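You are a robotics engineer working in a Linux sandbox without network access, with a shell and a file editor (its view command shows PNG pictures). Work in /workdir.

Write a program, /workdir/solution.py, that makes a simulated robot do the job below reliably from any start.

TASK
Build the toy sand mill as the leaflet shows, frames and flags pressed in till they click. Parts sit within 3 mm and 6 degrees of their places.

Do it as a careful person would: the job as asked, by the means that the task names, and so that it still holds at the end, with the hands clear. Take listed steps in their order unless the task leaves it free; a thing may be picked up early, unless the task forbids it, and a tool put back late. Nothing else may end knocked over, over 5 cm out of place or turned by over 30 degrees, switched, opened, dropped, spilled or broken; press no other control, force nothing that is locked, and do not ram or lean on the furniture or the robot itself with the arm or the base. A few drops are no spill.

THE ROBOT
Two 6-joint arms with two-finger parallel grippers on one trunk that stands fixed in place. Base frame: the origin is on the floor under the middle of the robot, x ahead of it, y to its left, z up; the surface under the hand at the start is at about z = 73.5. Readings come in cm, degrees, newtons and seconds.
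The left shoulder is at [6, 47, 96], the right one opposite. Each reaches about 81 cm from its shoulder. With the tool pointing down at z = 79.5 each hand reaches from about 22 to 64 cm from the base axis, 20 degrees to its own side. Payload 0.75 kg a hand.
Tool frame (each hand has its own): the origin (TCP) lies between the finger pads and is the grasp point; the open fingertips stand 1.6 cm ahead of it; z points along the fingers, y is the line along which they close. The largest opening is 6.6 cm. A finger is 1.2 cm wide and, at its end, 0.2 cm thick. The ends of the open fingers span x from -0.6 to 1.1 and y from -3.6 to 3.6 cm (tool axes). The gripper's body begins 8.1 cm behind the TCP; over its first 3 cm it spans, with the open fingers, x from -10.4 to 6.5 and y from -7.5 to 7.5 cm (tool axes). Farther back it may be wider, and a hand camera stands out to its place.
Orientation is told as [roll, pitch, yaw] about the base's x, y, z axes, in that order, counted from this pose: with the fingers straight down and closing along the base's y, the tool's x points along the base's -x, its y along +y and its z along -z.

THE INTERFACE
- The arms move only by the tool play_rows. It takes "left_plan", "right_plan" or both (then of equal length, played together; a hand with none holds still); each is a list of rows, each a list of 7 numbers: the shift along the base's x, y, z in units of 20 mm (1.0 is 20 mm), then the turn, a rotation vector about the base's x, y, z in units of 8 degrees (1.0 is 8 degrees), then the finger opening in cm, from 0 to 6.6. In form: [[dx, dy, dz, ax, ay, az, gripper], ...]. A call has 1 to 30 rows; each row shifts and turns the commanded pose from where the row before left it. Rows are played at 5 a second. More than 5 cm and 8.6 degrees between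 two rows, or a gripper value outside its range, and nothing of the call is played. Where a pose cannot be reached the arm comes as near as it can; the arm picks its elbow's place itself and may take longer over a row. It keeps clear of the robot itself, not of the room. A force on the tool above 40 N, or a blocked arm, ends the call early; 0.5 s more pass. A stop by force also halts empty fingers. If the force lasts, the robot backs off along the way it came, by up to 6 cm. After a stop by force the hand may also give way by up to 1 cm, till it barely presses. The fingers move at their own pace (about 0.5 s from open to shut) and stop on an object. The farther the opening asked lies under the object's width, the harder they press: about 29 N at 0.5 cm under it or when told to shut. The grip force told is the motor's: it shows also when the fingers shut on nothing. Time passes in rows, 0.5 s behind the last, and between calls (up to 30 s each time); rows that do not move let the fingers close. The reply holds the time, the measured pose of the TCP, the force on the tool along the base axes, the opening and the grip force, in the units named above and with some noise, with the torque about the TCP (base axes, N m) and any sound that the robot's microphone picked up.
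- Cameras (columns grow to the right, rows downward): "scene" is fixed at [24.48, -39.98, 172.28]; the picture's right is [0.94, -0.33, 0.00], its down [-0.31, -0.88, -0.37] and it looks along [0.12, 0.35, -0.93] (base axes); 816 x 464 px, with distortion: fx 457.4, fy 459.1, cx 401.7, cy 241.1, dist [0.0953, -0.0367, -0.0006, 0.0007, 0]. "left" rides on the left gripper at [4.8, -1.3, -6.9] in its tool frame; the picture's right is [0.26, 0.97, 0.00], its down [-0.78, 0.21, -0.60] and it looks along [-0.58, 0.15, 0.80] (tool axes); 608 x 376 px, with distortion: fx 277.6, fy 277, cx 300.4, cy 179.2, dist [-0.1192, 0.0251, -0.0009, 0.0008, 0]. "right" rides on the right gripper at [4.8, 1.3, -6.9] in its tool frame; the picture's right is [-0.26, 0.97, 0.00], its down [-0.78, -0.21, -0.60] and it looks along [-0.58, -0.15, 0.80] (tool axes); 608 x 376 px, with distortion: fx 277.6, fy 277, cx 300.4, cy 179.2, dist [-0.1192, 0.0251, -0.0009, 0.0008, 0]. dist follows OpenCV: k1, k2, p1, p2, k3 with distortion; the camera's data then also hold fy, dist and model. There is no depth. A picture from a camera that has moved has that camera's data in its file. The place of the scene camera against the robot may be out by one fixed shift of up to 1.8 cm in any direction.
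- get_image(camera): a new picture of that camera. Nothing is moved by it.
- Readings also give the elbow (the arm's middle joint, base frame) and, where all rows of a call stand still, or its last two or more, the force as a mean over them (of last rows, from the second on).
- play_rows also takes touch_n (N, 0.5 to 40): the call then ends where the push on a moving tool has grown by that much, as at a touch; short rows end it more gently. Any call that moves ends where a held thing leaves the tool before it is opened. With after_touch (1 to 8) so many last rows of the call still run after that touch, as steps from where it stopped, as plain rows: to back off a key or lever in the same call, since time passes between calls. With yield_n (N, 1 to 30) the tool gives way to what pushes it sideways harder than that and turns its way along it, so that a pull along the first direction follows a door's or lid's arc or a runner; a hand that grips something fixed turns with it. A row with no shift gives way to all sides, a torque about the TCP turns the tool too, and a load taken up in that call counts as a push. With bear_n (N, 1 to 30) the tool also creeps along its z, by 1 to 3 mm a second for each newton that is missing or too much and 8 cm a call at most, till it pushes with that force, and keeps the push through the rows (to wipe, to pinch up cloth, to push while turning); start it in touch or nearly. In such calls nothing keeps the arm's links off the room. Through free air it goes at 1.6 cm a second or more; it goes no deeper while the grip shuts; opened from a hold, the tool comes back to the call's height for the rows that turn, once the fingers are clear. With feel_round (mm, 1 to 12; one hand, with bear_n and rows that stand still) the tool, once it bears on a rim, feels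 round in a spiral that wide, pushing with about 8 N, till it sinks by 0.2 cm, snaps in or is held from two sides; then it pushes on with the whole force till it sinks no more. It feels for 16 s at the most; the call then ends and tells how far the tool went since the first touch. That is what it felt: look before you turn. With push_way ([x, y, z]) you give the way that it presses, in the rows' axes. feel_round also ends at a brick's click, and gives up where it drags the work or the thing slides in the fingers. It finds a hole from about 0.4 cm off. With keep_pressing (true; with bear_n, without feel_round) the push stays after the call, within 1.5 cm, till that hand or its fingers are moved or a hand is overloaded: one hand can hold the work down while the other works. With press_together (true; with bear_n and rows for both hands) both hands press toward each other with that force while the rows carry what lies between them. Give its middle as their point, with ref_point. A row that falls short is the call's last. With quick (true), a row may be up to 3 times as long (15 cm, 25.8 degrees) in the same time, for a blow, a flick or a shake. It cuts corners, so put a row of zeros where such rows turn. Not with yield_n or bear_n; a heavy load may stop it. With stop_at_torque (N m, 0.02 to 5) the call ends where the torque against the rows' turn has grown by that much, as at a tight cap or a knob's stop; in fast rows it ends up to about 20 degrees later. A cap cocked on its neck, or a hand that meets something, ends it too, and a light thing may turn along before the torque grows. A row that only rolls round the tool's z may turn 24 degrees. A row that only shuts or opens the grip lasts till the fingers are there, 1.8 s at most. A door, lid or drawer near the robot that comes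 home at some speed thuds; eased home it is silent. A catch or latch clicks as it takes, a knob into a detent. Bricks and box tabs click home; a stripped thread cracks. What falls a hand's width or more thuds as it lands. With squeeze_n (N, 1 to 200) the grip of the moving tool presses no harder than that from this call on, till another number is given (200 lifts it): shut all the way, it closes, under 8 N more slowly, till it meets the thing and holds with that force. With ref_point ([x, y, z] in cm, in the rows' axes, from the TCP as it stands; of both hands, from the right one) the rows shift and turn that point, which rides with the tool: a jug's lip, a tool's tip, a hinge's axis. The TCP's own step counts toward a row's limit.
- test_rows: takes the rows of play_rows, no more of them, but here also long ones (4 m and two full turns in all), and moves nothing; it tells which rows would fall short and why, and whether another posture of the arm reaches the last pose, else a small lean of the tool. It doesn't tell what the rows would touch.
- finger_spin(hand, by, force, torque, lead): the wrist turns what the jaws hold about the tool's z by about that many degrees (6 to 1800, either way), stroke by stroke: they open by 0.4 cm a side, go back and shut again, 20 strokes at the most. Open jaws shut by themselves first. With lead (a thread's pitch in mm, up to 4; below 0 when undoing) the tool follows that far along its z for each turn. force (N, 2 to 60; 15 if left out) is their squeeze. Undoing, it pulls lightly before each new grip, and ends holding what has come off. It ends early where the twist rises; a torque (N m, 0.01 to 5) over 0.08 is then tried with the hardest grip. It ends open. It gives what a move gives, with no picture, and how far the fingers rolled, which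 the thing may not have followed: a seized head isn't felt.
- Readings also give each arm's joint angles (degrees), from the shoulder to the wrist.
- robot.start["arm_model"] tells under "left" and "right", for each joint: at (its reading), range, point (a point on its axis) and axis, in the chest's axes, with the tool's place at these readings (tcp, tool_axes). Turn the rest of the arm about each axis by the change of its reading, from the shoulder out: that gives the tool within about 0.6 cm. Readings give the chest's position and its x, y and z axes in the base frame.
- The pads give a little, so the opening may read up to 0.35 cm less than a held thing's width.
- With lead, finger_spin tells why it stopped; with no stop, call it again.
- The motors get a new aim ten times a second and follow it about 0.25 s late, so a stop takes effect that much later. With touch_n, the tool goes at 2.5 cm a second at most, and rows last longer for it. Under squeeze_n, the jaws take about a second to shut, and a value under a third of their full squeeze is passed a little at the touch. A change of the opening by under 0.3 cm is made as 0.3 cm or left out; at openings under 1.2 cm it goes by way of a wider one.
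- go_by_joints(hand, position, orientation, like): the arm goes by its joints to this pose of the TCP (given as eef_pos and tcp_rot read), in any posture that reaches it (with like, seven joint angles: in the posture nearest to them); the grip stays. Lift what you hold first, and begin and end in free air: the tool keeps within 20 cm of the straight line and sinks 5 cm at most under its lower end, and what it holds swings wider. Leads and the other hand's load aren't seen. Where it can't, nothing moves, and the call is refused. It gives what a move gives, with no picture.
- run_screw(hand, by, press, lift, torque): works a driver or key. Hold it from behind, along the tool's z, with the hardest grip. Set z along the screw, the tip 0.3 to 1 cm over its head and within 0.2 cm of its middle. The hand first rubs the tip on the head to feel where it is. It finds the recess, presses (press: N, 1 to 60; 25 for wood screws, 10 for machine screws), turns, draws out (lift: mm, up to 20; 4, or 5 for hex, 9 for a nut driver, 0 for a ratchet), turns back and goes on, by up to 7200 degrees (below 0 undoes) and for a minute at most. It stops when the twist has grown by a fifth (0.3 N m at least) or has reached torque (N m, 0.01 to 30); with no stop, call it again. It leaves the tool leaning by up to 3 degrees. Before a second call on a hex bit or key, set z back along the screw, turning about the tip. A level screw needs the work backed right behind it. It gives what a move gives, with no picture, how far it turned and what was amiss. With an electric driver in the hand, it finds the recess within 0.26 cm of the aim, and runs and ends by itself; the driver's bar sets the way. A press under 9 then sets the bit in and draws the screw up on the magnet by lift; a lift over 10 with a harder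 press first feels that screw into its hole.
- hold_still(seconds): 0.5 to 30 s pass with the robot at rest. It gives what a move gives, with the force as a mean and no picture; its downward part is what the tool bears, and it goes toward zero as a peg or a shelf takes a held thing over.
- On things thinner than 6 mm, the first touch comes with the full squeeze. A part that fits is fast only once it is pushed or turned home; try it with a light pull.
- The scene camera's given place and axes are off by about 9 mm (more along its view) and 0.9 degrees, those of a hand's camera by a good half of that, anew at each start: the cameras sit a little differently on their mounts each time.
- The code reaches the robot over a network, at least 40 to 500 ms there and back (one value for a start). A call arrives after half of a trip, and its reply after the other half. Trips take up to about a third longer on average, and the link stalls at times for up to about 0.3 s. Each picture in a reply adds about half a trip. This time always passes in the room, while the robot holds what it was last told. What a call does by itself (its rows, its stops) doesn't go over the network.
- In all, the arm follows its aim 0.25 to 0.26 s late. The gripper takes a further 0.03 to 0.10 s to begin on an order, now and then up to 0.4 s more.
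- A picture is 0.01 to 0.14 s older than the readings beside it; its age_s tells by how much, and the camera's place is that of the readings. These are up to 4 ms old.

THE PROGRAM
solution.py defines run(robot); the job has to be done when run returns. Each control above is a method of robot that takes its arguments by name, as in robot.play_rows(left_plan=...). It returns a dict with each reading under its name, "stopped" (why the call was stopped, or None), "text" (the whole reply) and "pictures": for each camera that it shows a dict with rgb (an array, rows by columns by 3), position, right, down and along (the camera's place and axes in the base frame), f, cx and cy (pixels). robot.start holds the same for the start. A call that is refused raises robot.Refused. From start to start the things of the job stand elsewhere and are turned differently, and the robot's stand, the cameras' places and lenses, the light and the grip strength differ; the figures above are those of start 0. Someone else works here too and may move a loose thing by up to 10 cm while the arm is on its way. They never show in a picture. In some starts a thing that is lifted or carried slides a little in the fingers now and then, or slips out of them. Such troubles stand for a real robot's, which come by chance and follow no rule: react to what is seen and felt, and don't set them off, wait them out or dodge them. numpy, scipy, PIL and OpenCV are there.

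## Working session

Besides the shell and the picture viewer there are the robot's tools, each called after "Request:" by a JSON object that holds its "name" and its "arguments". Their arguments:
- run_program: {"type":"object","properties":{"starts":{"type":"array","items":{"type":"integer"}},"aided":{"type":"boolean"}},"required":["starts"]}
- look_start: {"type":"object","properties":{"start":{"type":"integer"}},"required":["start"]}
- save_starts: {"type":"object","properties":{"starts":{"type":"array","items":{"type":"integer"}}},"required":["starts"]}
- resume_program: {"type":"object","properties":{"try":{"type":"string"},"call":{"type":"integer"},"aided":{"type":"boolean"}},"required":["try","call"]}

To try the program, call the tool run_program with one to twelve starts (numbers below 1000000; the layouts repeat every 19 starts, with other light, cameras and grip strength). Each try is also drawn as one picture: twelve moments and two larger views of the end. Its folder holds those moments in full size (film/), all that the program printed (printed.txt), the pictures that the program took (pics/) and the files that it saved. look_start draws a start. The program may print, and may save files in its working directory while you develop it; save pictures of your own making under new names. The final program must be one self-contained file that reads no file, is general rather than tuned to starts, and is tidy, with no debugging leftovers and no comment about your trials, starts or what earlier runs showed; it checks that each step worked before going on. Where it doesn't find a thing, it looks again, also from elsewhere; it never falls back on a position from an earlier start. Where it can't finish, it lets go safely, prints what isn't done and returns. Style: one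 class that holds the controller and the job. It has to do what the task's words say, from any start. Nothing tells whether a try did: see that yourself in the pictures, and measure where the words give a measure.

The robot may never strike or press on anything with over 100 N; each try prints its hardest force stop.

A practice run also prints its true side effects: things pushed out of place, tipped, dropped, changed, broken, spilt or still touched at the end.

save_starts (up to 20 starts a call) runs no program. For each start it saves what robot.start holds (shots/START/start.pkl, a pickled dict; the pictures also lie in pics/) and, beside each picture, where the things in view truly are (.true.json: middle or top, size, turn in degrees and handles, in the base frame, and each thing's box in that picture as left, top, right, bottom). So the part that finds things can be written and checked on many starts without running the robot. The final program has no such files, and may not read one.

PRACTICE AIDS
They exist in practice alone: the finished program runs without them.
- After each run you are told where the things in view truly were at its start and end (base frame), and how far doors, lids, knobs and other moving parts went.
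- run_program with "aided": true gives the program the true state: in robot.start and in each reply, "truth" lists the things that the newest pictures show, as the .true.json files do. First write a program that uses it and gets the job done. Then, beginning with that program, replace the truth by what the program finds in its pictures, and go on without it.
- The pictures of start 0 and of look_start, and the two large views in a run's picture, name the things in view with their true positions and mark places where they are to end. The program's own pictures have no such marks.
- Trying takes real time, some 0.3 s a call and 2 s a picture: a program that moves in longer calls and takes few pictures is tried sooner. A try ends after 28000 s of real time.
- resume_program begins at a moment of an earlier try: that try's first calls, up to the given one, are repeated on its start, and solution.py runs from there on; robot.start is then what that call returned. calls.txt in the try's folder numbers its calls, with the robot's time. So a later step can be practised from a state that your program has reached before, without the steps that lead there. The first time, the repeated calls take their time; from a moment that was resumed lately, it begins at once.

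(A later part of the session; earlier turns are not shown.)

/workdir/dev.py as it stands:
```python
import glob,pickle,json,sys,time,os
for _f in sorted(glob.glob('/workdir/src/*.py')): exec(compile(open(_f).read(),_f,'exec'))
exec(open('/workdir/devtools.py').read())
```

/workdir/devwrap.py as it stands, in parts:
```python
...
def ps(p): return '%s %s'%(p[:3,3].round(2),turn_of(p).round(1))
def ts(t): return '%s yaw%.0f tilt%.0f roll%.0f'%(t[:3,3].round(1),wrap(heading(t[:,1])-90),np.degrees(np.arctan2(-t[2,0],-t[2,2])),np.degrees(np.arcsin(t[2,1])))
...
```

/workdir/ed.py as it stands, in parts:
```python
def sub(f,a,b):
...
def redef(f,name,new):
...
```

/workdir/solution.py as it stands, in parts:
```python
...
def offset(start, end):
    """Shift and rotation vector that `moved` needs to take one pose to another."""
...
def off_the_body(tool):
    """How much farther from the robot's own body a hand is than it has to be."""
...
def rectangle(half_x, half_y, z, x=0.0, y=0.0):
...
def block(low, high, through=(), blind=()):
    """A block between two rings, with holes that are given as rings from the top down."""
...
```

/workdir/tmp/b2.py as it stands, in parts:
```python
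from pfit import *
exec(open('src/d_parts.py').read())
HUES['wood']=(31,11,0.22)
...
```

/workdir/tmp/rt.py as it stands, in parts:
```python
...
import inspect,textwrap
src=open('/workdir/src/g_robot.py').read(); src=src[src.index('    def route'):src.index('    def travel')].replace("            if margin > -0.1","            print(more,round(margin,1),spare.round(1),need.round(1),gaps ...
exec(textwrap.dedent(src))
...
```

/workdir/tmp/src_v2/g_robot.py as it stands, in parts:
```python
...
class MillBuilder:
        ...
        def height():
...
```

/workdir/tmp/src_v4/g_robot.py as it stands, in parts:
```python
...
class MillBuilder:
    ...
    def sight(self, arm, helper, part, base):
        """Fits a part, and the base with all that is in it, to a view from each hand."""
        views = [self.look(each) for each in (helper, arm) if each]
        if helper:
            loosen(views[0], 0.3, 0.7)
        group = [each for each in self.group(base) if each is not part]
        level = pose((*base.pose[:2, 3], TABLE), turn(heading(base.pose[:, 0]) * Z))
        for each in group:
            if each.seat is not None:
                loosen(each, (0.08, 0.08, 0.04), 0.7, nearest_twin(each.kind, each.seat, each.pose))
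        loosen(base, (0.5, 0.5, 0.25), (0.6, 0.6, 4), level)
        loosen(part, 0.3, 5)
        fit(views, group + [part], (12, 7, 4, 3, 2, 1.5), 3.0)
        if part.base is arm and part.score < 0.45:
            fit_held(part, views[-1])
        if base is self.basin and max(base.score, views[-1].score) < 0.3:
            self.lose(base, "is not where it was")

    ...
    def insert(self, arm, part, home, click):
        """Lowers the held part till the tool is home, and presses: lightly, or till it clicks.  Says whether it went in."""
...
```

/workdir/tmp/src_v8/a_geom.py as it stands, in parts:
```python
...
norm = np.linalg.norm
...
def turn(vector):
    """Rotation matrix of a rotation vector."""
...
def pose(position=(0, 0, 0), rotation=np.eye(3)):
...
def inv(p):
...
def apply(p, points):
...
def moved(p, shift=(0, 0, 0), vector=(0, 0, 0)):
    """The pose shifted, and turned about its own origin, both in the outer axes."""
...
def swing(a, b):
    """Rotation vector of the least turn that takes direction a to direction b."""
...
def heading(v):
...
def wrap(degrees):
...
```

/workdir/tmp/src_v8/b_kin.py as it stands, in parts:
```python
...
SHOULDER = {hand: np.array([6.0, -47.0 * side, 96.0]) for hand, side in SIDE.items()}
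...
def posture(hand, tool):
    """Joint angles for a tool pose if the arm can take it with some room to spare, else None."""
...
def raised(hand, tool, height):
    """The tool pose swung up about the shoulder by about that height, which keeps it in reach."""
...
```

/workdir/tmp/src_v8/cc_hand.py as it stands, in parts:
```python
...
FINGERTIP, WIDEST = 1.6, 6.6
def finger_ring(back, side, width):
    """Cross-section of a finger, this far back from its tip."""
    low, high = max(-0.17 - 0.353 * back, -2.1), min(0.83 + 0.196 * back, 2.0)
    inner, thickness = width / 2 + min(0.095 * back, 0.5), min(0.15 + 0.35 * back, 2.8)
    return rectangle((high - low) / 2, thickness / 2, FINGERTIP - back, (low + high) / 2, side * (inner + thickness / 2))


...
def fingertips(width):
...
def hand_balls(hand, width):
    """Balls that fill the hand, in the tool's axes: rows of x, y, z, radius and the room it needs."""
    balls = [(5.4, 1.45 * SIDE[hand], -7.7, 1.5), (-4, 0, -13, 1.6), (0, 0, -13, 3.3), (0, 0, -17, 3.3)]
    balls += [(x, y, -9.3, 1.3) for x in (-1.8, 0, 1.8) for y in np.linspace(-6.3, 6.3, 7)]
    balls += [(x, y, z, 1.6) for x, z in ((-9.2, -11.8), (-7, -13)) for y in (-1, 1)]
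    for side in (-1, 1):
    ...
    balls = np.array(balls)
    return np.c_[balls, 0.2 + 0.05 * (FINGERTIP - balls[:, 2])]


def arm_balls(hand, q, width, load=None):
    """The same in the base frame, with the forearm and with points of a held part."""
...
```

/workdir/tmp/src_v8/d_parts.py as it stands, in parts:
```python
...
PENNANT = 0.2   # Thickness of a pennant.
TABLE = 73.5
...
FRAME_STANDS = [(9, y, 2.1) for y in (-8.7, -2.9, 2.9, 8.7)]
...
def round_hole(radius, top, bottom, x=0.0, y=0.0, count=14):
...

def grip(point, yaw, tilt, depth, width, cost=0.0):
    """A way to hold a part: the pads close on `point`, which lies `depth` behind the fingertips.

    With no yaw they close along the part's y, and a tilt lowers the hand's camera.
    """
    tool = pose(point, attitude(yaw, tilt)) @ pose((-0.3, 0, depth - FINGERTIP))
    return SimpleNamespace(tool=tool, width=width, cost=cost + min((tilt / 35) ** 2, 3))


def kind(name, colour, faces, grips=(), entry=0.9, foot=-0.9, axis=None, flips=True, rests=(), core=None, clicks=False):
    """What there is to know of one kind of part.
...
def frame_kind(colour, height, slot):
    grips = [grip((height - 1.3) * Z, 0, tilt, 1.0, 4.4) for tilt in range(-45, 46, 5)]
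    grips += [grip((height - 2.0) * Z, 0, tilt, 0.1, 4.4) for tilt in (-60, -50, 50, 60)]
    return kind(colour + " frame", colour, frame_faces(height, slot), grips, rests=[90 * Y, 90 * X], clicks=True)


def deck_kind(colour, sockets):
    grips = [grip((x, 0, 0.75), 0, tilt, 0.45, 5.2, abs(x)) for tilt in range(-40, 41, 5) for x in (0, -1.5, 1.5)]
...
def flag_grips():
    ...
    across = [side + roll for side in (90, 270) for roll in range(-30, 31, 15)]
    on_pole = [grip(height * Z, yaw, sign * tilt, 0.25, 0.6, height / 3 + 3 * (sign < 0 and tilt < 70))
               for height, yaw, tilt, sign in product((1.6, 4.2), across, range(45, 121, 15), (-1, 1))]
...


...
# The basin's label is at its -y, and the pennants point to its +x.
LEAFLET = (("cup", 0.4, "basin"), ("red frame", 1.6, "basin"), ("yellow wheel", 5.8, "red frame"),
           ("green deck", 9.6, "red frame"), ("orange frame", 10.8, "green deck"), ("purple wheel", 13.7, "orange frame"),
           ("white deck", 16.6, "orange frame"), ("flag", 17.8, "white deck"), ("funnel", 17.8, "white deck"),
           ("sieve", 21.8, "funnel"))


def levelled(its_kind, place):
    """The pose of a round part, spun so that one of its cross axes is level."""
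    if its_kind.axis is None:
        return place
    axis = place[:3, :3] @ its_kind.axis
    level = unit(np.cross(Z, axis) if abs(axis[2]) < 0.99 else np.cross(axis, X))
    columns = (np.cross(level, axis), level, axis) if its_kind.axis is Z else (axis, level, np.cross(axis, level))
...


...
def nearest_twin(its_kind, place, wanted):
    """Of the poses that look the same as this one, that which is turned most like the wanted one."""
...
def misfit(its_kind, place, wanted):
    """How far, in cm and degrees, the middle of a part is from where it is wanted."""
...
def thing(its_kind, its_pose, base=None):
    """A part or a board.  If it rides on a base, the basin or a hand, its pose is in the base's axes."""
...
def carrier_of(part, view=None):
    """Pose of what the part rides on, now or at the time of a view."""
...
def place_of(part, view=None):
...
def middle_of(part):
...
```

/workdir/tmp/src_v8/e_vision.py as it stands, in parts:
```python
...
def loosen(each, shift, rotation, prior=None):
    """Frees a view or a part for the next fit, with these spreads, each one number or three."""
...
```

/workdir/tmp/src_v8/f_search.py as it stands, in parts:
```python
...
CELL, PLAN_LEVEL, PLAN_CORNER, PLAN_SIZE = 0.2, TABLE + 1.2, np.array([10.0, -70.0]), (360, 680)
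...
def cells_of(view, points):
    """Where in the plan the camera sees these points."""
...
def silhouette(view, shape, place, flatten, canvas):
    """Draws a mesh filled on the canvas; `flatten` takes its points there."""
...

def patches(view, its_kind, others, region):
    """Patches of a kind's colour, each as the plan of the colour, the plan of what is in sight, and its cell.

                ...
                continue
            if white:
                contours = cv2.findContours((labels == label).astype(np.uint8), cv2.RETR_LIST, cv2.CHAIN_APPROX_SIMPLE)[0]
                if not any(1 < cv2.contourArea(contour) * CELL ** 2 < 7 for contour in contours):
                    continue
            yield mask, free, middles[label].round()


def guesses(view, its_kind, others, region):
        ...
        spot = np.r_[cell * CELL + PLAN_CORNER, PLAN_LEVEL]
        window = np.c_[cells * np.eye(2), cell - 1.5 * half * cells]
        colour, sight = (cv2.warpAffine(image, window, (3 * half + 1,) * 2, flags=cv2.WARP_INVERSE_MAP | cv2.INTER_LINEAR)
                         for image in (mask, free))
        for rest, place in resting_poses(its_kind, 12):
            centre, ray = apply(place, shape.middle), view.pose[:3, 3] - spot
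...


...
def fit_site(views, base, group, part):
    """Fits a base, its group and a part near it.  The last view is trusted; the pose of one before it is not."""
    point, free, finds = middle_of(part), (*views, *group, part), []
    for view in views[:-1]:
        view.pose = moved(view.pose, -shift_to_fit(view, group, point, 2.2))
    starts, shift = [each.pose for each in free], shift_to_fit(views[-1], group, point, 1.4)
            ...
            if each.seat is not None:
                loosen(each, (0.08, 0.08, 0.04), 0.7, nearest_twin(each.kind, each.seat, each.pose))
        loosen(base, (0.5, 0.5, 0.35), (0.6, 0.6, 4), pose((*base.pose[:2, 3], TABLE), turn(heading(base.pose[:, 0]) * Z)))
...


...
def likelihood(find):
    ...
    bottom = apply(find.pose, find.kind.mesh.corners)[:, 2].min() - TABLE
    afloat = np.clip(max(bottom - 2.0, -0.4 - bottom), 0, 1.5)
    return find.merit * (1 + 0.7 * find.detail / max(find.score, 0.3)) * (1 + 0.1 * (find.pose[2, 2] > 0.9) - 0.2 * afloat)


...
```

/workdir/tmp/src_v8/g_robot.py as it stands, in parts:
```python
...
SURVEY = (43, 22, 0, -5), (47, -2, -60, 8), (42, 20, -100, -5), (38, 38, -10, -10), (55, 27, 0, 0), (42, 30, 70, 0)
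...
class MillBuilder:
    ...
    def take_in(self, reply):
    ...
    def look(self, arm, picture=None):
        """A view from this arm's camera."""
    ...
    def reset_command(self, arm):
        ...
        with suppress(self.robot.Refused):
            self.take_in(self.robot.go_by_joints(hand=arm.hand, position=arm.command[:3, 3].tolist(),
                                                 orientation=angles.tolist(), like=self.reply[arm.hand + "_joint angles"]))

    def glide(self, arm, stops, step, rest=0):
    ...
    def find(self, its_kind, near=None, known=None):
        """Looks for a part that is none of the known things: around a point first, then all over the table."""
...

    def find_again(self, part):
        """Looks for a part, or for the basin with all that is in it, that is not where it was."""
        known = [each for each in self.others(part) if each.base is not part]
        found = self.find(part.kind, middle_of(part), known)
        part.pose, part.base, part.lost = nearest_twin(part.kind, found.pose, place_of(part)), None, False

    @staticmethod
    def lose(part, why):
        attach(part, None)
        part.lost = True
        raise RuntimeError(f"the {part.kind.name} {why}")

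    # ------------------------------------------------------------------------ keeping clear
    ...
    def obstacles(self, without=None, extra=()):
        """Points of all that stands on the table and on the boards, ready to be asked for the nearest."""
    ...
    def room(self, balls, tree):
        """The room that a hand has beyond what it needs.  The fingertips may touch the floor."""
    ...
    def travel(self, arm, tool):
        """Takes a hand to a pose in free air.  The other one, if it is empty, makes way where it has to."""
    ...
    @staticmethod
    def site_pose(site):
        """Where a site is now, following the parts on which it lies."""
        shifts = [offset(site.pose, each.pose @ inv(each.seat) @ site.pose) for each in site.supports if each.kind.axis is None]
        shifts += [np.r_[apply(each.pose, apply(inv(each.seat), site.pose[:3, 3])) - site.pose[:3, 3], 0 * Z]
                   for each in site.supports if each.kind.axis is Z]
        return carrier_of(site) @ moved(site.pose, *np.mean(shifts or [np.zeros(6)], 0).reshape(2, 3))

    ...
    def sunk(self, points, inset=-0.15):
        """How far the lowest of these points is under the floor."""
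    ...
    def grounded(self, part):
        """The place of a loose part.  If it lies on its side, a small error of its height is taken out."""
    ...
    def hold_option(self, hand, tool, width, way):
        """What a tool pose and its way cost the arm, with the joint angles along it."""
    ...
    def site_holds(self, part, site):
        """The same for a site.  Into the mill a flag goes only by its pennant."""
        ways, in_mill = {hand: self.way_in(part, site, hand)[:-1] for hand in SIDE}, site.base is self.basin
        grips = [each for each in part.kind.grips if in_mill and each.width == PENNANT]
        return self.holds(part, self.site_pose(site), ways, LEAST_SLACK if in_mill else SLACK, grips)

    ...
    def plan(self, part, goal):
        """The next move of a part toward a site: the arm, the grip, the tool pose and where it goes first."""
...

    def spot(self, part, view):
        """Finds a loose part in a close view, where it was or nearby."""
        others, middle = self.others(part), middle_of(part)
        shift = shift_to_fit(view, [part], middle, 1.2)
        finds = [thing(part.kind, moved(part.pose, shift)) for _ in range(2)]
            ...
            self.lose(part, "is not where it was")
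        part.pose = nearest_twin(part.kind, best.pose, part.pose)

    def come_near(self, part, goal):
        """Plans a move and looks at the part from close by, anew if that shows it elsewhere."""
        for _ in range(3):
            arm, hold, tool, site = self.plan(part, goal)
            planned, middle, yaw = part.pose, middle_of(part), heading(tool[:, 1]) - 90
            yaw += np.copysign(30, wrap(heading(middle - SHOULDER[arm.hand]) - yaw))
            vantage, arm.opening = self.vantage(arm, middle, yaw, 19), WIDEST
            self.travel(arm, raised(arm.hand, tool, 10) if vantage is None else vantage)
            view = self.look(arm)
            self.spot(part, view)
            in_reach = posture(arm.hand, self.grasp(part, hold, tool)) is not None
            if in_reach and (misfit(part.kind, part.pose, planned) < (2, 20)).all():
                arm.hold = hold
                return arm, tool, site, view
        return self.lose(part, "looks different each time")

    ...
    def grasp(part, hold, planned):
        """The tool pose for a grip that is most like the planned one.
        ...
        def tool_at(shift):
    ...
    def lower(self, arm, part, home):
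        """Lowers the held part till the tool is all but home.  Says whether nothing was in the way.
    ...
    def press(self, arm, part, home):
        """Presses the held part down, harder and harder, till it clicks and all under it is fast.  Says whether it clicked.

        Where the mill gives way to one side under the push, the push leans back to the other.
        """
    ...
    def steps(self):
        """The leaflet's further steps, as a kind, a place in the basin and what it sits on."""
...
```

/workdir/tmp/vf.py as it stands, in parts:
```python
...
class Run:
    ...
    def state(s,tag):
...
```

```bash
cd /workdir && cat ed.py && python - <<'E'
from ed import *
G='src/g_robot.py'; D='src/d_parts.py'; F='src/f_search.py'; H='src/cc_hand.py'
sub(F,'''    """Fits a base, its group and a part near it.  The last view is trusted; the pose of one before it is not."""''',
'''    """Fits a base, its group and a part near it.  The last view is trusted; the pose of one before it is not.

    The round parts are centred over the basin, so for them it counts how the play adds up with the height.
    """''')
sub(F,'''                loosen(each, (0.08, 0.08, 0.04), 0.7, nearest_twin(each.kind, each.seat, each.pose))''',
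'''                play = 0.08 + 0.02 * each.seat[2, 3] * (part.kind.axis is Z)
                loosen(each, (play, play, 0.04), 0.7, nearest_twin(each.kind, each.seat, each.pose))''')
sub(H,'''    return np.c_[balls, 0.2 + 0.05 * (FINGERTIP - balls[:, 2])]''','''    return np.c_[balls, 0.2 + 0.05 * np.hypot(balls[:, 0], FINGERTIP - balls[:, 2])]''')
sub(D,'''def grip(point, yaw, tilt, depth, width, cost=0.0):
    """A way to hold a part: the pads close on `point`, which lies `depth` behind the fingertips.

    With no yaw they close along the part's y, and a tilt lowers the hand's camera.
    """''','''def grip(point, yaw, tilt, depth, width, cost=0.0, final=True):
    """A way to hold a part: the pads close on `point`, which lies `depth` behind the fingertips.

    With no yaw they close along the part's y, and a tilt lowers the hand's camera.
    A grip that is not final serves to stand a fallen part up, but not to set it into the mill.
    """''')
sub(D,"cost=cost + min((tilt / 35) ** 2, 3))","cost=cost + min((tilt / 35) ** 2, 3), final=final)")
sub(D,'''for tilt in (-60, -50, 50, 60)]
''','''for tilt in (-60, -50, 50, 60)]
    for sign in (-1, 1):
        grips += [grip(height / 2 * Z, 0, sign * tilt, 0.15, 4.4, final=False) for tilt in (70, 90, 110)]
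        grips += [grip((0, 1.3, height - 1.6), -sign * 90, sign * tilt, 0.6, 0.8, final=False) for tilt in (40, 55, 68)]
''')
sub(D,"height / 3 + 3 * (sign < 0 and tilt < 70))","height / 3 + 3 * (sign < 0 and tilt < 70), False)")
sub(G,'''        """The same for a site.  Into the mill a flag goes only by its pennant."""''','''        """The same for a site and the way into it."""''')
sub(G,"if in_mill and each.width == PENNANT]","if each.final or not in_mill]")
redef(G,'find_again','''    def find_again(self, part):
        """Looks for a part, or for the basin with all that is in it, that is not where it was."""
        known = [each for each in self.others(part) if each.base is not part]
        found = self.find(part.kind, middle_of(part), known)
        part.pose, part.base, part.lost = nearest_twin(part.kind, found.pose, place_of(part)), None, False
        if part is not self.basin:
            arm = min(self.arms.values(), key=lambda each: norm(middle_of(part) - SHOULDER[each.hand]))
            yaw = heading(middle_of(part) - SHOULDER[arm.hand]) + 60 * np.sin(len(self.bad_poses))
            vantage = self.vantage(arm, middle_of(part), yaw, 19)
            if vantage is not None:
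                self.spot(arm, part, vantage)
''')
sub(G,'''    def spot(self, part, view):
        """Finds a loose part in a close view, where it was or nearby."""
        others, middle = self.others(part), middle_of(part)
''','''    def spot(self, arm, part, tool):
        """Finds a loose part, where it was or nearby, with the hand at this pose close to it.  Returns the view."""
        arm.opening = WIDEST
        self.travel(arm, tool)
        view, others, middle = self.look(arm), self.others(part), middle_of(part)
''')
sub(G,'''        part.pose = nearest_twin(part.kind, best.pose, part.pose)

    def come_near''','''        part.pose = nearest_twin(part.kind, best.pose, part.pose)
        return view

    def come_near''')
redef(G,'come_near','''    def come_near(self, part, goal):
        """Plans a move and looks at the part from close by, anew if that shows it elsewhere."""
        for limit in (8, 14, 20):
            arm, hold, tool, site = self.plan(part, goal)
            planned, middle, yaw = part.pose, middle_of(part), heading(tool[:, 1]) - 90
            yaw += np.copysign(30, wrap(heading(middle - SHOULDER[arm.hand]) - yaw))
            vantage = self.vantage(arm, middle, yaw, 19)
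            view = self.spot(arm, part, raised(arm.hand, tool, 10) if vantage is None else vantage)
            if posture(arm.hand, self.grasp(part, hold, tool)) is None:
                self.bad_poses.append(tool)
            elif (misfit(part.kind, part.pose, planned) < (2, limit)).all():
                arm.hold = hold
                return arm, tool, site, view
        return self.lose(part, "looks different each time")
''')
E
grep -n -A14 'def grasp' src/g_robot.py
```

```text
def sub(f,a,b):
    f='/workdir/src/'+f+'.py' if '.' not in f else f
    s=open(f).read(); assert s.count(a)==1,(f,a,s.count(a)); open(f,'w').write(s.replace(a,b))
def redef(f,name,new):
    "replace a whole def (function or method) by new text"
    import re
    f='/workdir/src/'+f+'.py' if '.' not in f else f
    L=open(f).read().split('\n'); I=[i for i,l in enumerate(L) if re.match(r'( {4})?def '+name+r'\(',l)]; assert len(I)==1,(name,I)
    i=I[0]; ind=len(L[i])-len(L[i].lstrip()); j=i+1
    while j<len(L) and (not L[j].strip() or len(L[j])-len(L[j].lstrip())>ind): j+=1
    if new:
        while not L[j-1].strip(): j-=1
    open(f,'w').write('\n'.join(L[:i]+(new.strip('\n').split('\n') if new else [])+L[j:]))
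541:    def grasp(part, hold, planned):
542-        """The tool pose for a grip that is most like the planned one.
543-
544-        The fingers are set side by side if they nearly are, but on a thin pole they stay as planned.
545-        """
546-        tool = nearest_twin(part.kind, part.pose, planned @ inv(hold.tool)) @ hold.tool
547-        tips, closing, slope = tool @ pose(FINGERTIP * Z), tool[:3, 1], planned[2, 1] * (hold.width < 1)
548-        if abs(closing[2] - slope) < 0.35:
549-            tips = moved(tips, vector=swing(closing, unit(closing * (1, 1, 0)) * np.sqrt(1 - slope ** 2) + slope * Z))
550-        return tips @ pose(-FINGERTIP * Z)
551-
552-    def opening_for(self, arm, q, part):
553-        """How far the fingers open around a part at these joint angles: less where there is little room."""
554-        wide, narrow = np.clip(arm.hold.width + np.array([SLACK, LEAST_SLACK]), (2.2, 0), WIDEST)
555-        rooms = [self.room(arm_balls(arm.hand, q, width), self.obstacles(part)) for width in (wide, narrow)]
```

```bash
cd /workdir && python - <<'E'
from ed import *
G='src/g_robot.py'
sub(G,"60 * np.sin(len(self.bad_poses))","(0, 60, -60)[len(self.bad_poses) % 3]")
redef(G,'grasp','''    def grasp(part, hold, planned):
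        """The tool pose for a grip that is most like the planned one.

        The fingers are set side by side if they nearly are.  A hand that has little room leans just as planned.
        """
        tool = nearest_twin(part.kind, part.pose, planned @ inv(hold.tool)) @ hold.tool
        tips, closing = tool @ pose(FINGERTIP * Z), tool[:3, 1]
        if planned[2, 2] > -0.75 or not hold.final:
            tips[:3, :3] = turn((heading(closing) - heading(planned[:, 1])) * Z) @ planned[:3, :3]
        elif abs(closing[2]) < 0.35:
            tips = moved(tips, vector=swing(closing, closing * (1, 1, 0)))
        return tips @ pose(-FINGERTIP * Z)
''')
E
./build.sh; cat > tmp/t30.py <<'E'
import sys; sys.path.insert(0,'tmp')
from vf import *
import re
for run in sys.argv[1:]:
    r=Run(run); tags=sorted(int(re.findall(r'plan(\d+)',f)[0]) for f in glob.glob(r.d+'/state_plan*'))
    for tag in tags[-3:-1]:
        b=r.state('plan%d'%tag); b.bad_poses=[]; step=list(b.steps())[b.k]
        part=next(e for e in b.things if e.kind is step[0] and e.seat is None)
        goal=b.site(step[1],b.basin,[e for e in b.things if e.kind.name==step[2] and e.seat is not None]); 
        print(run,tag,part.kind.name,ps(part.pose),part.pose[2,:3])
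        for hop in range(4):
            t=time.process_time()
            try: arm,g,tool,site=b.plan(part,goal)
            except RuntimeError as e: print('   ',e,time.process_time()-t); break
            print('   ',arm.hand,ts(tool),g.width,g.final,'direct' if site is goal else ps(b.site_pose(site)),b.site_pose(site)[2,:3],'%.1fs'%(time.process_time()-t))
            if site is goal: break
            part.pose=b.site_pose(site)
E
python tmp/t30.py 025_start66 025_start68 025_start70
```

```text
1927 solution.py
025_start66 219 red frame [49.44 18.67 75.3 ] [-107.3   12.7   97. ] [-0.95 -0.31 -0.01]
    left [43.2 22.2 76.4] yaw148 tilt-41 roll-18 4.4 True direct [-0.  0.  1.] 0.3s
025_start66 221 red frame [49.4  18.86 75.34] [-106.6   13.2   98.3] [-0.95 -0.3   0.01]
    left [43.1 22.4 76.4] yaw148 tilt-40 roll-18 4.4 True direct [-0.  0.  1.] 0.4s
025_start68 324 orange frame [46.59 31.9  76.51] [-70.  -69.4  69.7] [-0.01 -1.   -0.01]
    left [41.4 31.9 78.3] yaw-180 tilt-50 roll1 0.8 False [52.33 25.78 75.6 ] [ 0.  0. 88.] [0. 0. 1.] 1.0s
    left [52.3 25.6 80.7] yaw-92 tilt10 roll0 4.4 True direct [-0.01 -0.    1.  ] 0.4s
025_start68 328 orange frame [46.56 31.9  76.5 ] [-69.1 -69.1  70.3] [-0.01 -1.    0.01]
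    left [41.4 31.9 78.4] yaw-179 tilt-50 roll1 0.8 False [52.33 25.78 75.6 ] [ 0.  0. 88.] [0. 0. 1.] 0.9s
    left [52.3 25.6 80.7] yaw-92 tilt10 roll0 4.4 True direct [-0.01 -0.    1.  ] 0.4s
025_start70 174 red frame [55.21 23.76 75.84] [114.7 -32.3  87.6] [ 0.96  0.17 -0.2 ]
    the red frame cannot be taken to its place from where it seems to lie 0.41019431900000036
025_start70 178 red frame [55.21 23.76 75.75] [114.6 -32.5  87.7] [ 0.97  0.17 -0.2 ]
    the red frame cannot be taken to its place from where it seems to lie 0.36295543900000027
```

```bash
cd /workdir && cat > tmp/t31.py <<'E'
import sys; sys.path.insert(0,'tmp')
from vf import *
r=Run('025_start70'); b=r.state('plan174'); b.bad_poses=[]; step=list(b.steps())[b.k]
part=next(e for e in b.things if e.kind is step[0] and e.seat is None)
place=b.grounded(part); print(place[:3,3]-part.pose[:3,3],middle_of(part),b.boards[0].pose[:3,3],[apply(b.boards[0].pose,s) for s in FRAME_STANDS])
tree=b.obstacles(part,[thing(part.kind,place)])
for g in part.kind.grips:
    if g.final or g.width<1: continue
    for tw in part.kind.twins:
        c,tool,J=b.hold_option('left',place@tw@g.tool,5.1,[2.5*Z])
        if tool[2,2]>-.3: continue
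        print(ts(tool),c,b.sunk(apply(tool,fingertips(5.1))),J and b.room(arm_balls('left',J[0],5.1),tree))
E
python tmp/t31.py
```

```text
[0.  0.  0.1] [58.14 21.15 75.04] [43.41 28.53 73.5 ] [array([52.48, 19.91, 75.6 ]), array([52.43, 25.71, 75.6 ]), array([52.38, 31.51, 75.6 ]), array([52.33, 37.31, 75.6 ])]
[58.7 21.  76.5] yaw140 tilt32 roll10 inf -0.7712166897200916 ()
[58.3 21.3 76.6] yaw140 tilt12 roll10 inf -0.9207946241313465 ()
[57.9 21.7 76.5] yaw140 tilt-8 roll10 2.097355010278326 -0.9575599821355212 -1.509643513406467
[59.  20.6 76.2] yaw-40 tilt-32 roll-10 inf -0.8022310968654693 ()
[58.7 21.  76.5] yaw-40 tilt-12 roll-10 inf -0.9327322098660318 ()
[58.4 21.3 76.6] yaw-40 tilt8 roll-10 0.476547160298953 -0.9489808974398954 -1.3052794345652932
```

```bash
cd /workdir && grep -nE '^.{121,}$' src/*.py; sed -n '1,/^def visible_edges/p' src/e_vision.py; cat src/c_mesh.py
```

```text
src/cc_hand.py:10:    return rectangle((high - low) / 2, thickness / 2, FINGERTIP - back, (low + high) / 2, side * (inner + thickness / 2))
src/d_parts.py:52:    return block(rectangle(5.6, 2.6, 0), rectangle(5.6, 2.6, 1.2), holes + [round_hole(1.05, 1.2, 0, count=20)], sockets)
src/d_parts.py:173:           ("green deck", 9.6, "red frame"), ("orange frame", 10.8, "green deck"), ("purple wheel", 13.7, "orange frame"),
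src/d_parts.py:198:    return pose(place[:3, 3], turn(swing(wanted[:3, :3] @ its_kind.axis, twin[:3, :3] @ its_kind.axis)) @ wanted[:3, :3])
src/f_search.py:86:                contours = cv2.findContours((labels == label).astype(np.uint8), cv2.RETR_LIST, cv2.CHAIN_APPROX_SIMPLE)[0]
src/f_search.py:99:        colour, sight = (cv2.warpAffine(image, window, (3 * half + 1,) * 2, flags=cv2.WARP_INVERSE_MAP | cv2.INTER_LINEAR)
src/f_search.py:104:            form = silhouette(view, shape, place, lambda points: 3 * ((cells_of(view, points) - cell) / cells + half) + 1,
src/f_search.py:167:        loosen(base, (0.5, 0.5, 0.35), (0.6, 0.6, 4), pose((*base.pose[:2, 3], TABLE), turn(heading(base.pose[:, 0]) * Z)))
src/f_search.py:213:    return find.merit * (1 + 0.7 * find.detail / max(find.score, 0.3)) * (1 + 0.1 * (find.pose[2, 2] > 0.9) - 0.2 * afloat)
src/g_robot.py:101:                                                 orientation=angles.tolist(), like=self.reply[arm.hand + "_joint angles"]))
src/g_robot.py:131:        return [self.aimed(arm, (x, MIDDLE - side * (y - MIDDLE), TABLE), -side * yaw, tilt, 39) for x, y, yaw, tilt in SURVEY]
src/g_robot.py:136:        regions = {"basin": TABLE_TOP, "frame board": ((near, MIDDLE), (far, left)), "wheel board": ((near, right), (far, MIDDLE))}
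src/g_robot.py:157:        best = [max((find for _, find in finds if find.kind.name == name), key=lambda find: find.merit) for name in regions]
src/g_robot.py:339:        """One short step toward a pose.  What counts most is a point given in the tool's axes.  Returns what is left."""
src/g_robot.py:349:        """Steps till the point is within the tolerance and the hand is straight.  Where the joints stick, it aims beyond."""
src/g_robot.py:384:        shifts = [offset(site.pose, each.pose @ inv(each.seat) @ site.pose) for each in site.supports if each.kind.axis is None]
src/g_robot.py:419:        cost = max(map(strain, joints)) + 2 * (1 + tool[2, 2]) + 12 * tool[2, 1] ** 2 + (6 * rise if rise < 0.4 else np.inf)
src/g_robot.py:420:        cost += 40 * max(tool[2, 2] + 0.58, 0) + 60 * tool[2, 1] ** 4 + 1.5 * max(2.5 - off_the_body(moved(tool, way[0])), 0)
src/g_robot.py:612:        """Takes the other hand to where it sees the work from the side.  Returns it, or None if there is no such pose."""
src/g_robot.py:666:            if self.lower(arm, part, tool_at(aside)) and (not click or self.press(arm, part, tool_at(aside))) or not base:
src/g_robot.py:699:        """Presses the held part down, harder and harder, till it clicks and all under it is fast.  Says whether it clicked.
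src/g_robot.py:789:        places = [pose((nearest + x, MIDDLE + y, TABLE), turn(-45 * Z)) for x in range(8) for y in np.arange(-12, 12, 0.5)]
# ------------------------------------------------------------------------------------ vision

# Hue, its tolerance and the least saturation of each plastic, after white balance.
HUES = {"pink": (333, 14, 0.22), "red": (358, 11, 0.40), "orange": (19, 6.5, 0.55), "yellow": (48, 8.5, 0.52),
        "blue": (219, 14, 0.38), "purple": (272, 22, 0.28), "wood": (31, 11, 0.22)}
# The same for glossy faces, which take on some of the colour of what they mirror.
GLEAMS = {"pink": (330, 45, 0.2), "red": (346, 24, 0.3), "orange": (26, 16, 0.62), "yellow": (55, 13, 0.42),
          "purple": (282, 38, 0.2)}
ALIKE = {"pink": ("pink", "red"), "red": ("pink", "red")}
PLASTICS = "pink", "red", "orange", "yellow", "green", "blue", "purple"


def soft(value, width):
    return np.clip(0.5 + value / width, 0, 1)


def white_of(rgb):
    """Colour of the brightest neutral surfaces in a picture."""
    pixels = cv2.blur(rgb, (3, 3))[::2, ::2].reshape(-1, 3).astype(np.float32)
    pixels = pixels[pixels.min(1) > 0.72 * pixels.max(1)]
    pixels = pixels[pixels.max(1) < 253]
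    return np.median(pixels[pixels[:, 0] >= np.percentile(pixels[:, 0], 88)], 0)


def make_view(picture, white, camera_pose):
    """A white-balanced picture with its lens and its pose.  Large black areas are hands, and blocked."""
    image = picture["rgb"].astype(np.float32) / white.astype(np.float32)
    view = SimpleNamespace(
        image=image, hsv=cv2.cvtColor(cv2.GaussianBlur(image, (0, 0), 0.7), cv2.COLOR_RGB2HSV), masks={},
        pose=camera_pose, stiffness=None, size=np.array(image.shape[1::-1]),
        focal=np.array([picture["f"], picture.get("fy", picture["f"])]),
        centre=np.array([picture["cx"], picture["cy"]]), lens=np.array(picture.get("dist", np.zeros(5)), float))
    black = (colour_mask(view, "black") > 0.5) & (view.hsv[..., 1] < 0.45)
    view.blocked = cv2.dilate(cv2.erode(black.astype(np.float32), np.ones((7, 7))), np.ones((9, 9)))
    return view


def finger_pixels(view, tool, width):
    """The pixels that a hand's fingers cover."""
    canvas = np.zeros_like(view.blocked)
    for side in (-1, 1):
        rings = [apply(inv(view.pose) @ tool, finger_ring(back, side, width)) for back in range(8)]
        for corners in map(np.vstack, zip(rings, rings[1:])):
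            if corners[:, 2].min() > 1:
                cv2.fillConvexPoly(canvas, cv2.convexHull(np.round(project(view, corners)).astype(np.int32)), 1)
    return canvas


def add_hands(view, own, tools, widths):
    """Blocks all fingers in a view.  What they hide is known in depth, so only their outline is unsure."""
    pixels = {hand: finger_pixels(view, tools[hand], widths[hand]) for hand in SIDE}
    inner = [cv2.erode(pixels[hand], np.ones((7, 7) if hand == own else (9, 9))) for hand in SIDE]
    view.blocked = np.maximum(view.blocked, cv2.dilate(np.maximum(*pixels.values()), np.ones((5, 5))))
    view.unsure = view.blocked * (1 - np.maximum(*inner))
    view.screens = [screen_of(finger_mesh(widths[hand], (7.6, 5.5, 0)), inv(view.pose) @ tools[hand])
                    for hand in SIDE if pixels[hand].any()]
    view.tools = tools


def hue_mask(view, middle, tolerance, least):
    hue, saturation, value = cv2.split(view.hsv)
    return (soft(tolerance - np.abs(wrap(hue - middle)), 3) * soft(saturation - least, 0.12)
            * soft(saturation * value - 0.08, 0.04))


def colour_mask(view, colour, pure=False):
    """How much each pixel looks like this colour, from 0 to 1.  That of white goes with the brightness."""
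    if (colour, pure) not in view.masks:
        _, saturation, value = cv2.split(view.hsv)
        if colour == "black":
            mask = soft(0.38 - value, 0.08) * soft(0.10 - saturation * value, 0.03)
        elif colour == "white":
            mask = soft(0.22 - saturation, 0.1) * np.maximum(value - 0.3, 0) / 0.6
        elif colour == "green":
            red, green, blue = cv2.split(cv2.GaussianBlur(view.image, (0, 0), 0.7) + 0.02)
            mask = (soft(0.76 - (red + blue) / 2 / green, 0.2) * soft(green / red - 0.97, 0.1)
                    * soft(green / blue - 1.15, 0.1))
        else:
            mask = hue_mask(view, *HUES[colour])
            if colour in GLEAMS and not pure:
                mask = np.maximum(mask, hue_mask(view, *GLEAMS[colour]))
        view.masks[colour, pure] = mask.astype(np.float32)
    return view.masks[colour, pure]


def project(view, points):
    """Pixels of points that are given in the camera's own axes."""
    xy = np.clip(points[..., :2] / np.maximum(points[..., 2:], 0.1), -3, 3)
    x, y = xy[..., 0], xy[..., 1]
    k1, k2, p1, p2, k3 = view.lens
    r2 = x * x + y * y
    gain = np.maximum(1 + r2 * (k1 + r2 * (k2 + r2 * k3)), 0.6)
    bent = np.stack([x * gain + 2 * p1 * x * y + p2 * (r2 + 2 * x * x),
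                     y * gain + 2 * p2 * x * y + p1 * (r2 + 2 * y * y)], -1)
    return bent * view.focal + view.centre


def pixels_of(view, points):
    return project(view, apply(inv(view.pose), points))


def sample(image, pixels):
    """Values of an image at an array of pixels that has two or three axes."""
    grid = np.ascontiguousarray(pixels if pixels.ndim == 3 else pixels[None], np.float32)
    if not grid.size:
        return np.zeros(pixels.shape[:-1] + image.shape[2:], np.float32)
    values = cv2.remap(image, grid, None, cv2.INTER_LINEAR, borderMode=cv2.BORDER_REPLICATE)
    return values if pixels.ndim == 3 else values[0]


def in_picture(view, pixels, margin=4):
    return ((pixels > margin) & (pixels < view.size - 1 - margin)).all(-1)


def screen_of(shape, relative):
    """The faces of a mesh that are turned to the camera, made ready for `behind`."""
    front = ((inv(relative)[:3, 3] - shape.anchors) * shape.normals).sum(1) > 0
    corners = apply(relative, shape.triangles[front[shape.owners]])
    sides = np.cross(np.roll(corners, -1, 1), np.roll(corners, -2, 1))
    volume = (sides[:, 0] * corners[:, 0]).sum(1)
    keep = np.abs(volume) > 1e-6
    flat = (corners[..., :2] / np.maximum(corners[..., 2:], 0.1)).reshape(-1, 2)
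    return SimpleNamespace(
        front=front, low=flat.min(0, initial=9), high=flat.max(0, initial=-9),
        signs=-np.sign(volume[keep]).astype(np.float32),
        sides=(sides[keep] / volume[keep, None, None]).transpose(1, 0, 2).astype(np.float32))


def behind(screen, points):
    """Which of these points, in the camera's axes, the screen hides."""
    flat = points[:, :2] / np.maximum(points[:, 2:], 0.1)
    near = np.flatnonzero(((flat > screen.low) & (flat < screen.high)).all(1))
    hidden = np.zeros(len(points), bool)
    a, b, c = screen.sides @ points[near].T.astype(np.float32)
    hidden[near] = screen.signs @ ((a > 0) & (b > 0) & (c > 0) & (a + b + c > 1.003)) > 0.5
    return hidden


def visible_edges(view, parts, spacing=4.0):
# ------------------------------------------------------------------------------------ meshes
# A face is a list of loops: its outline, counter-clockwise from outside, and then its holes.


def circle(radius, z, x=0.0, count=28):
    a = np.arange(count) * 2 * np.pi / count
    radius *= 1 + (np.pi / count) ** 2 / 4
    return np.c_[x + radius * np.cos(a), radius * np.sin(a), np.full(count, z)]


def rectangle(half_x, half_y, z, x=0.0, y=0.0):
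    return np.array([[x + i * half_x, y + j * half_y, z] for i, j in ((1, 1), (-1, 1), (-1, -1), (1, -1))])


def rounded(half_x, half_y, radius, z):
    corners = rectangle(half_x - radius, half_y - radius, z)
    return np.array([corner + radius * np.array([np.cos(a), np.sin(a), 0])
                     for k, corner in enumerate(corners) for a in np.linspace(k, k + 1, 7) * np.pi / 2])


def loft(rings, bottom=True, top=True):
    """Skin over a stack of rings.  Rings that go downward make the wall of a hole."""
    faces = [[np.array([a[i - 1], a[i], b[i], b[i - 1]])] for a, b in zip(rings, rings[1:]) for i in range(len(a))]
    return faces + [[rings[0][::-1]]] * bottom + [[rings[-1]]] * top


def lathe(profile, count=28):
    return loft([circle(radius, z, count=count) for radius, z in profile])


def block(low, high, through=(), blind=()):
    """A block between two rings, with holes that are given as rings from the top down."""
    faces = loft([low, high], False, False)
    faces.append([high] + [hole[0][::-1] for hole in (*through, *blind)])
    faces.append([low[::-1]] + [hole[-1] for hole in through])
    for hole in through:
        faces += loft(hole, False, False)
    for hole in blind:
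        faces += loft(hole, False, True)
    return faces


def plate(outline, half):
    return loft([np.c_[outline, np.full(len(outline), z)] for z in (-half, half)])


def placed(faces, rotation):
    return [[loop @ rotation.T for loop in face] for face in faces]


def mesh(faces):
    """Signed triangles to test what is hidden, and edges with their two faces to find in pictures."""
    normals, anchors, triangles, owners, edges = [], [], [], [], {}
    for index, face in enumerate(faces):
        normals.append(unit(np.cross(face[0], np.roll(face[0], -1, 0)).sum(0)))
        anchors.append(face[0][0])
        for loop in face:
            triangles += [(loop[0], a, b) for a, b in zip(loop[1:], loop[2:])]
            owners += [index] * (len(loop) - 2)
            keys = [tuple(point) for point in np.round(loop, 6)]
            for i in range(len(loop)):
                edges.setdefault(frozenset((keys[i - 1], keys[i])), [loop[i - 1], loop[i], index, index])[3] = index
    normals, triangles = np.array(normals), np.array(triangles)
    start, end, first, second = (np.array(column) for column in zip(*edges.values()))
    low, high = triangles.min((0, 1)), triangles.max((0, 1))
    return SimpleNamespace(
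        corners=np.vstack([face[0] for face in faces]), cuts=np.cumsum([0] + [len(face[0]) for face in faces]),
        normals=normals, anchors=np.array(anchors), triangles=triangles, owners=np.array(owners),
        start=start, end=end, first=first, second=second, low=low, high=high, middle=(low + high) / 2,
        sharp=(normals[first] * normals[second]).sum(1) < 0.8,
        convex=(np.cross(normals[first], normals[second]) * (end - start)).sum(1) > 0)


def cloud_of(faces, spacing=0.3):
    """Points all over the faces, to keep the hands clear of them."""
    points = []
    for outline, *_ in faces:
        for a, b in zip(outline, np.roll(outline, -1, 0)):
            points.append(np.linspace(a, b, int(norm(b - a) / spacing) + 2))
        first = unit(outline[1] - outline[0])
        axes = np.array([first, np.cross(unit(np.cross(outline, np.roll(outline, -1, 0)).sum(0)), first)])
        flat = ((outline - outline[0]) @ axes.T).astype(np.float32)
        grid = np.stack(np.meshgrid(*map(np.arange, flat.min(0), flat.max(0), (spacing, spacing))), -1).reshape(-1, 2)
        inside = np.array([cv2.pointPolygonTest(flat, point, False) > 0 for point in grid.tolist()], bool)
        points.append(outline[0] + grid[inside] @ axes)
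    return thinned(np.vstack(points), 0.8 * spacing)


def thinned(points, spacing):
    return points[np.unique(np.round(points / spacing), axis=0, return_index=True)[1]]
```

```bash
cd /workdir && python - <<'E'
from ed import *
G='src/g_robot.py'; D='src/d_parts.py'; F='src/f_search.py'; H='src/cc_hand.py'
sub(H,'''    inner, thickness = width / 2 + min(0.095 * back, 0.5), min(0.15 + 0.35 * back, 2.8)
    return rectangle((high - low) / 2, thickness / 2, FINGERTIP - back, (low + high) / 2, side * (inner + thickness / 2))''',
'''    inner, half = width / 2 + min(0.095 * back, 0.5), min(0.15 + 0.35 * back, 2.8) / 2
    return rectangle((high - low) / 2, half, FINGERTIP - back, (low + high) / 2, side * (inner + half))''')
sub(D,'''    return block(rectangle(5.6, 2.6, 0), rectangle(5.6, 2.6, 1.2), holes + [round_hole(1.05, 1.2, 0, count=20)], sockets)''',
'''    holes.append(round_hole(1.05, 1.2, 0, count=20))
    return block(rectangle(5.6, 2.6, 0), rectangle(5.6, 2.6, 1.2), holes, sockets)''')
s=open(D).read(); a=s.index('LEAFLET = ('); b=s.index('\n\n\ndef levelled')
open(D,'w').write(s[:a]+'''LEAFLET = (
    ("cup", 0.4, "basin"),
    ("red frame", 1.6, "basin"),
    ("yellow wheel", 5.8, "red frame"),
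    ("green deck", 9.6, "red frame"),
    ("orange frame", 10.8, "green deck"),
    ("purple wheel", 13.7, "orange frame"),
    ("white deck", 16.6, "orange frame"),
    ("flag", 17.8, "white deck"),
    ("funnel", 17.8, "white deck"),
    ("sieve", 21.8, "funnel"),
)'''+s[b:])
sub(D,'''    return pose(place[:3, 3], turn(swing(wanted[:3, :3] @ its_kind.axis, twin[:3, :3] @ its_kind.axis)) @ wanted[:3, :3])''',
'''    lean = swing(wanted[:3, :3] @ its_kind.axis, twin[:3, :3] @ its_kind.axis)
    return pose(place[:3, 3], turn(lean) @ wanted[:3, :3])''')
sub(F,'''            if white:
                contours = cv2.findContours((labels == label).astype(np.uint8), cv2.RETR_LIST, cv2.CHAIN_APPROX_SIMPLE)[0]
                if not any(1 < cv2.contourArea(contour) * CELL ** 2 < 7 for contour in contours):
                    continue
            yield mask, free, middles[label].round()
''','''            if not white or has_hole(labels == label):
                yield mask, free, middles[label].round()
''')
sub(F,'''def patches(view''','''def has_hole(patch):
    contours = cv2.findContours(patch.astype(np.uint8), cv2.RETR_LIST, cv2.CHAIN_APPROX_SIMPLE)[0]
    return any(1 < cv2.contourArea(contour) * CELL ** 2 < 7 for contour in contours)


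def patches(view''')
sub(F,'''        window = np.c_[cells * np.eye(2), cell - 1.5 * half * cells]
        colour, sight = (cv2.warpAffine(image, window, (3 * half + 1,) * 2, flags=cv2.WARP_INVERSE_MAP | cv2.INTER_LINEAR)
                         for image in (mask, free))
''','''        window, flags = np.c_[cells * np.eye(2), cell - 1.5 * half * cells], cv2.WARP_INVERSE_MAP | cv2.INTER_LINEAR
        colour, sight = (cv2.warpAffine(image, window, (3 * half + 1,) * 2, flags=flags) for image in (mask, free))

        def flatten(points, middle=cell):
            return 3 * ((cells_of(view, points) - middle) / cells + half) + 1

''')
sub(F,'''            form = silhouette(view, shape, place, lambda points: 3 * ((cells_of(view, points) - cell) / cells + half) + 1,
                              np.zeros((6 * half + 3,) * 2, np.float32))''','''            form = silhouette(view, shape, place, flatten, np.zeros((6 * half + 3,) * 2, np.float32))''')
sub(F,'''        loosen(base, (0.5, 0.5, 0.35), (0.6, 0.6, 4), pose((*base.pose[:2, 3], TABLE), turn(heading(base.pose[:, 0]) * Z)))''',
'''        level = pose((*base.pose[:2, 3], TABLE), turn(heading(base.pose[:, 0]) * Z))
        loosen(base, (0.5, 0.5, 0.35), (0.6, 0.6, 4), level)''')
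sub(F,'''    afloat = np.clip(max(bottom - 2.0, -0.4 - bottom), 0, 1.5)
    return find.merit * (1 + 0.7 * find.detail / max(find.score, 0.3)) * (1 + 0.1 * (find.pose[2, 2] > 0.9) - 0.2 * afloat)''',
'''    afloat, upright = np.clip(max(bottom - 2.0, -0.4 - bottom), 0, 1.5), find.pose[2, 2] > 0.9
    return find.merit * (1 + 0.7 * find.detail / max(find.score, 0.3)) * (1 + 0.1 * upright - 0.2 * afloat)''')
sub(G,'''            self.take_in(self.robot.go_by_joints(hand=arm.hand, position=arm.command[:3, 3].tolist(),
                                                 orientation=angles.tolist(), like=self.reply[arm.hand + "_joint angles"]))''',
'''            self.take_in(self.robot.go_by_joints(
                hand=arm.hand, position=arm.command[:3, 3].tolist(), orientation=angles.tolist(),
                like=self.reply[arm.hand + "_joint angles"]))''')
sub(G,'''-side * yaw, tilt, 39) for x, y, yaw, tilt in SURVEY]''','''-side * yaw, tilt, 39)
                for x, y, yaw, tilt in SURVEY]''')
sub(G,'''(far, left)), "wheel board"''','''(far, left)),
                   "wheel board"''')
sub(G,'''        best = [max((find for _, find in finds if find.kind.name == name), key=lambda find: find.merit) for name in regions]''',
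'''        best = [max((find for _, find in finds if find.kind.name == name), key=lambda find: find.merit)
                for name in regions]''')
sub(G,'''"""One short step toward a pose.  What counts most is a point given in the tool's axes.  Returns what is left."""''',
'''"""One short step toward a pose, mainly for a point given in the tool's axes.  Returns what is left."""''')
sub(G,'''"""Steps till the point is within the tolerance and the hand is straight.  Where the joints stick, it aims beyond."""''',
'''"""Steps till the point is within the tolerance and the hand is straight.  If joints stick, aims beyond."""''')
redef(G,'site_pose','''    def site_pose(site):
        """Where a site is now, following the parts on which it lies."""
        shifts = [offset(site.pose, each.pose @ inv(each.seat) @ site.pose).reshape(2, 3)
                  * [[1], [each.kind.axis is None]] for each in site.supports]
        return carrier_of(site) @ moved(site.pose, *np.mean(shifts or [np.zeros((2, 3))], 0))
''')
sub(G,'''        cost = max(map(strain, joints)) + 2 * (1 + tool[2, 2]) + 12 * tool[2, 1] ** 2 + (6 * rise if rise < 0.4 else np.inf)
        cost += 40 * max(tool[2, 2] + 0.58, 0) + 60 * tool[2, 1] ** 4 + 1.5 * max(2.5 - off_the_body(moved(tool, way[0])), 0)
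''','''        lean, slope = 1 + tool[2, 2], tool[2, 1]
        cost = max(map(strain, joints)) + 2 * lean + 40 * max(lean - 0.42, 0) + 12 * slope ** 2 + 60 * slope ** 4
        cost += (6 * rise if rise < 0.4 else np.inf) + 1.5 * max(2.5 - off_the_body(moved(tool, way[0])), 0)
''')
sub(G,'''"""Takes the other hand to where it sees the work from the side.  Returns it, or None if there is no such pose."""''',
'''"""Takes the other hand to where it sees the work from the side.  Returns it, or None if it has no room."""''')
sub(G,'''"""Presses the held part down, harder and harder, till it clicks and all under it is fast.  Says whether it clicked.

        Where the mill''','''"""Presses the held part down, harder and harder, till it clicks and all under it is fast.

        Says whether it clicked.  Where the mill''')
sub(G,"gives way to one side under the push, the push leans back to the other.","gives way to one side, the push leans back to the other.")
sub(G,'''turn(-45 * Z)) for x in range(8) for y in np.arange(-12, 12, 0.5)]''','''turn(-45 * Z))
                  for x in range(8) for y in np.arange(-12, 12, 0.5)]''')
sub(G,'''            if self.lower(arm, part, tool_at(aside)) and (not click or self.press(arm, part, tool_at(aside))) or not base:
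''','''            home = tool_at(aside)
            if self.lower(arm, part, home) and (not click or self.press(arm, part, home)) or not base:
''')
E
./build.sh; grep -nE '^.{121,}$' solution.py; python tmp/names.py; python -m pyflakes solution.py 2>&1 | head; python tmp/t30.py 025_start68
```

```text
1948 solution.py
unused local side finger_mesh
unused local middle hand_balls
unused local y frame_faces
unused local sign frame_kind
unused local side finger_pixels
unused local side survey_poses
unused local point find
unused local tree route
unused local its_balls route
unused local width route
unused local points route
unused local top route
unused local tree stopovers
unused local yaws stopovers
unused local spot stopovers
unused local shift spot
unused local nearest set_basin
unused globals {'run'}
MillBuilder unused methods {'__init__'}
attrs {'things', 'basin', 'mishaps', 'arms', 'reply', 'snaps', 'pops', 'bad_poses', 'robot', 'boards'}
python3.13: No module named pyflakes
025_start68 324 orange frame [46.59 31.9  76.51] [-70.  -69.4  69.7] [-0.01 -1.   -0.01]
    left [41.4 31.9 78.3] yaw-180 tilt-50 roll1 0.8 False [52.33 25.78 75.6 ] [ 0.  0. 88.] [0. 0. 1.] 0.9s
    left [52.3 25.6 80.7] yaw-92 tilt10 roll0 4.4 True direct [-0.01 -0.    1.  ] 0.4s
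025_start68 328 orange frame [46.56 31.9  76.5 ] [-69.1 -69.1  70.3] [-0.01 -1.    0.01]
    left [41.4 31.9 78.4] yaw-179 tilt-50 roll1 0.8 False [52.33 25.78 75.6 ] [ 0.  0. 88.] [0. 0. 1.] 1.0s
    left [52.3 25.6 80.7] yaw-92 tilt10 roll0 4.4 True direct [-0.01 -0.    1.  ] 0.4s
```

```bash
cd /workdir && mkdir -p tmp/src_v9 && cp src/* tmp/src_v9/ && df -h /workdir | tail -1 && du -sh runs
```

```text
/dev/vda        252G  5.4G   76G   7% /
3.9G	runs
```

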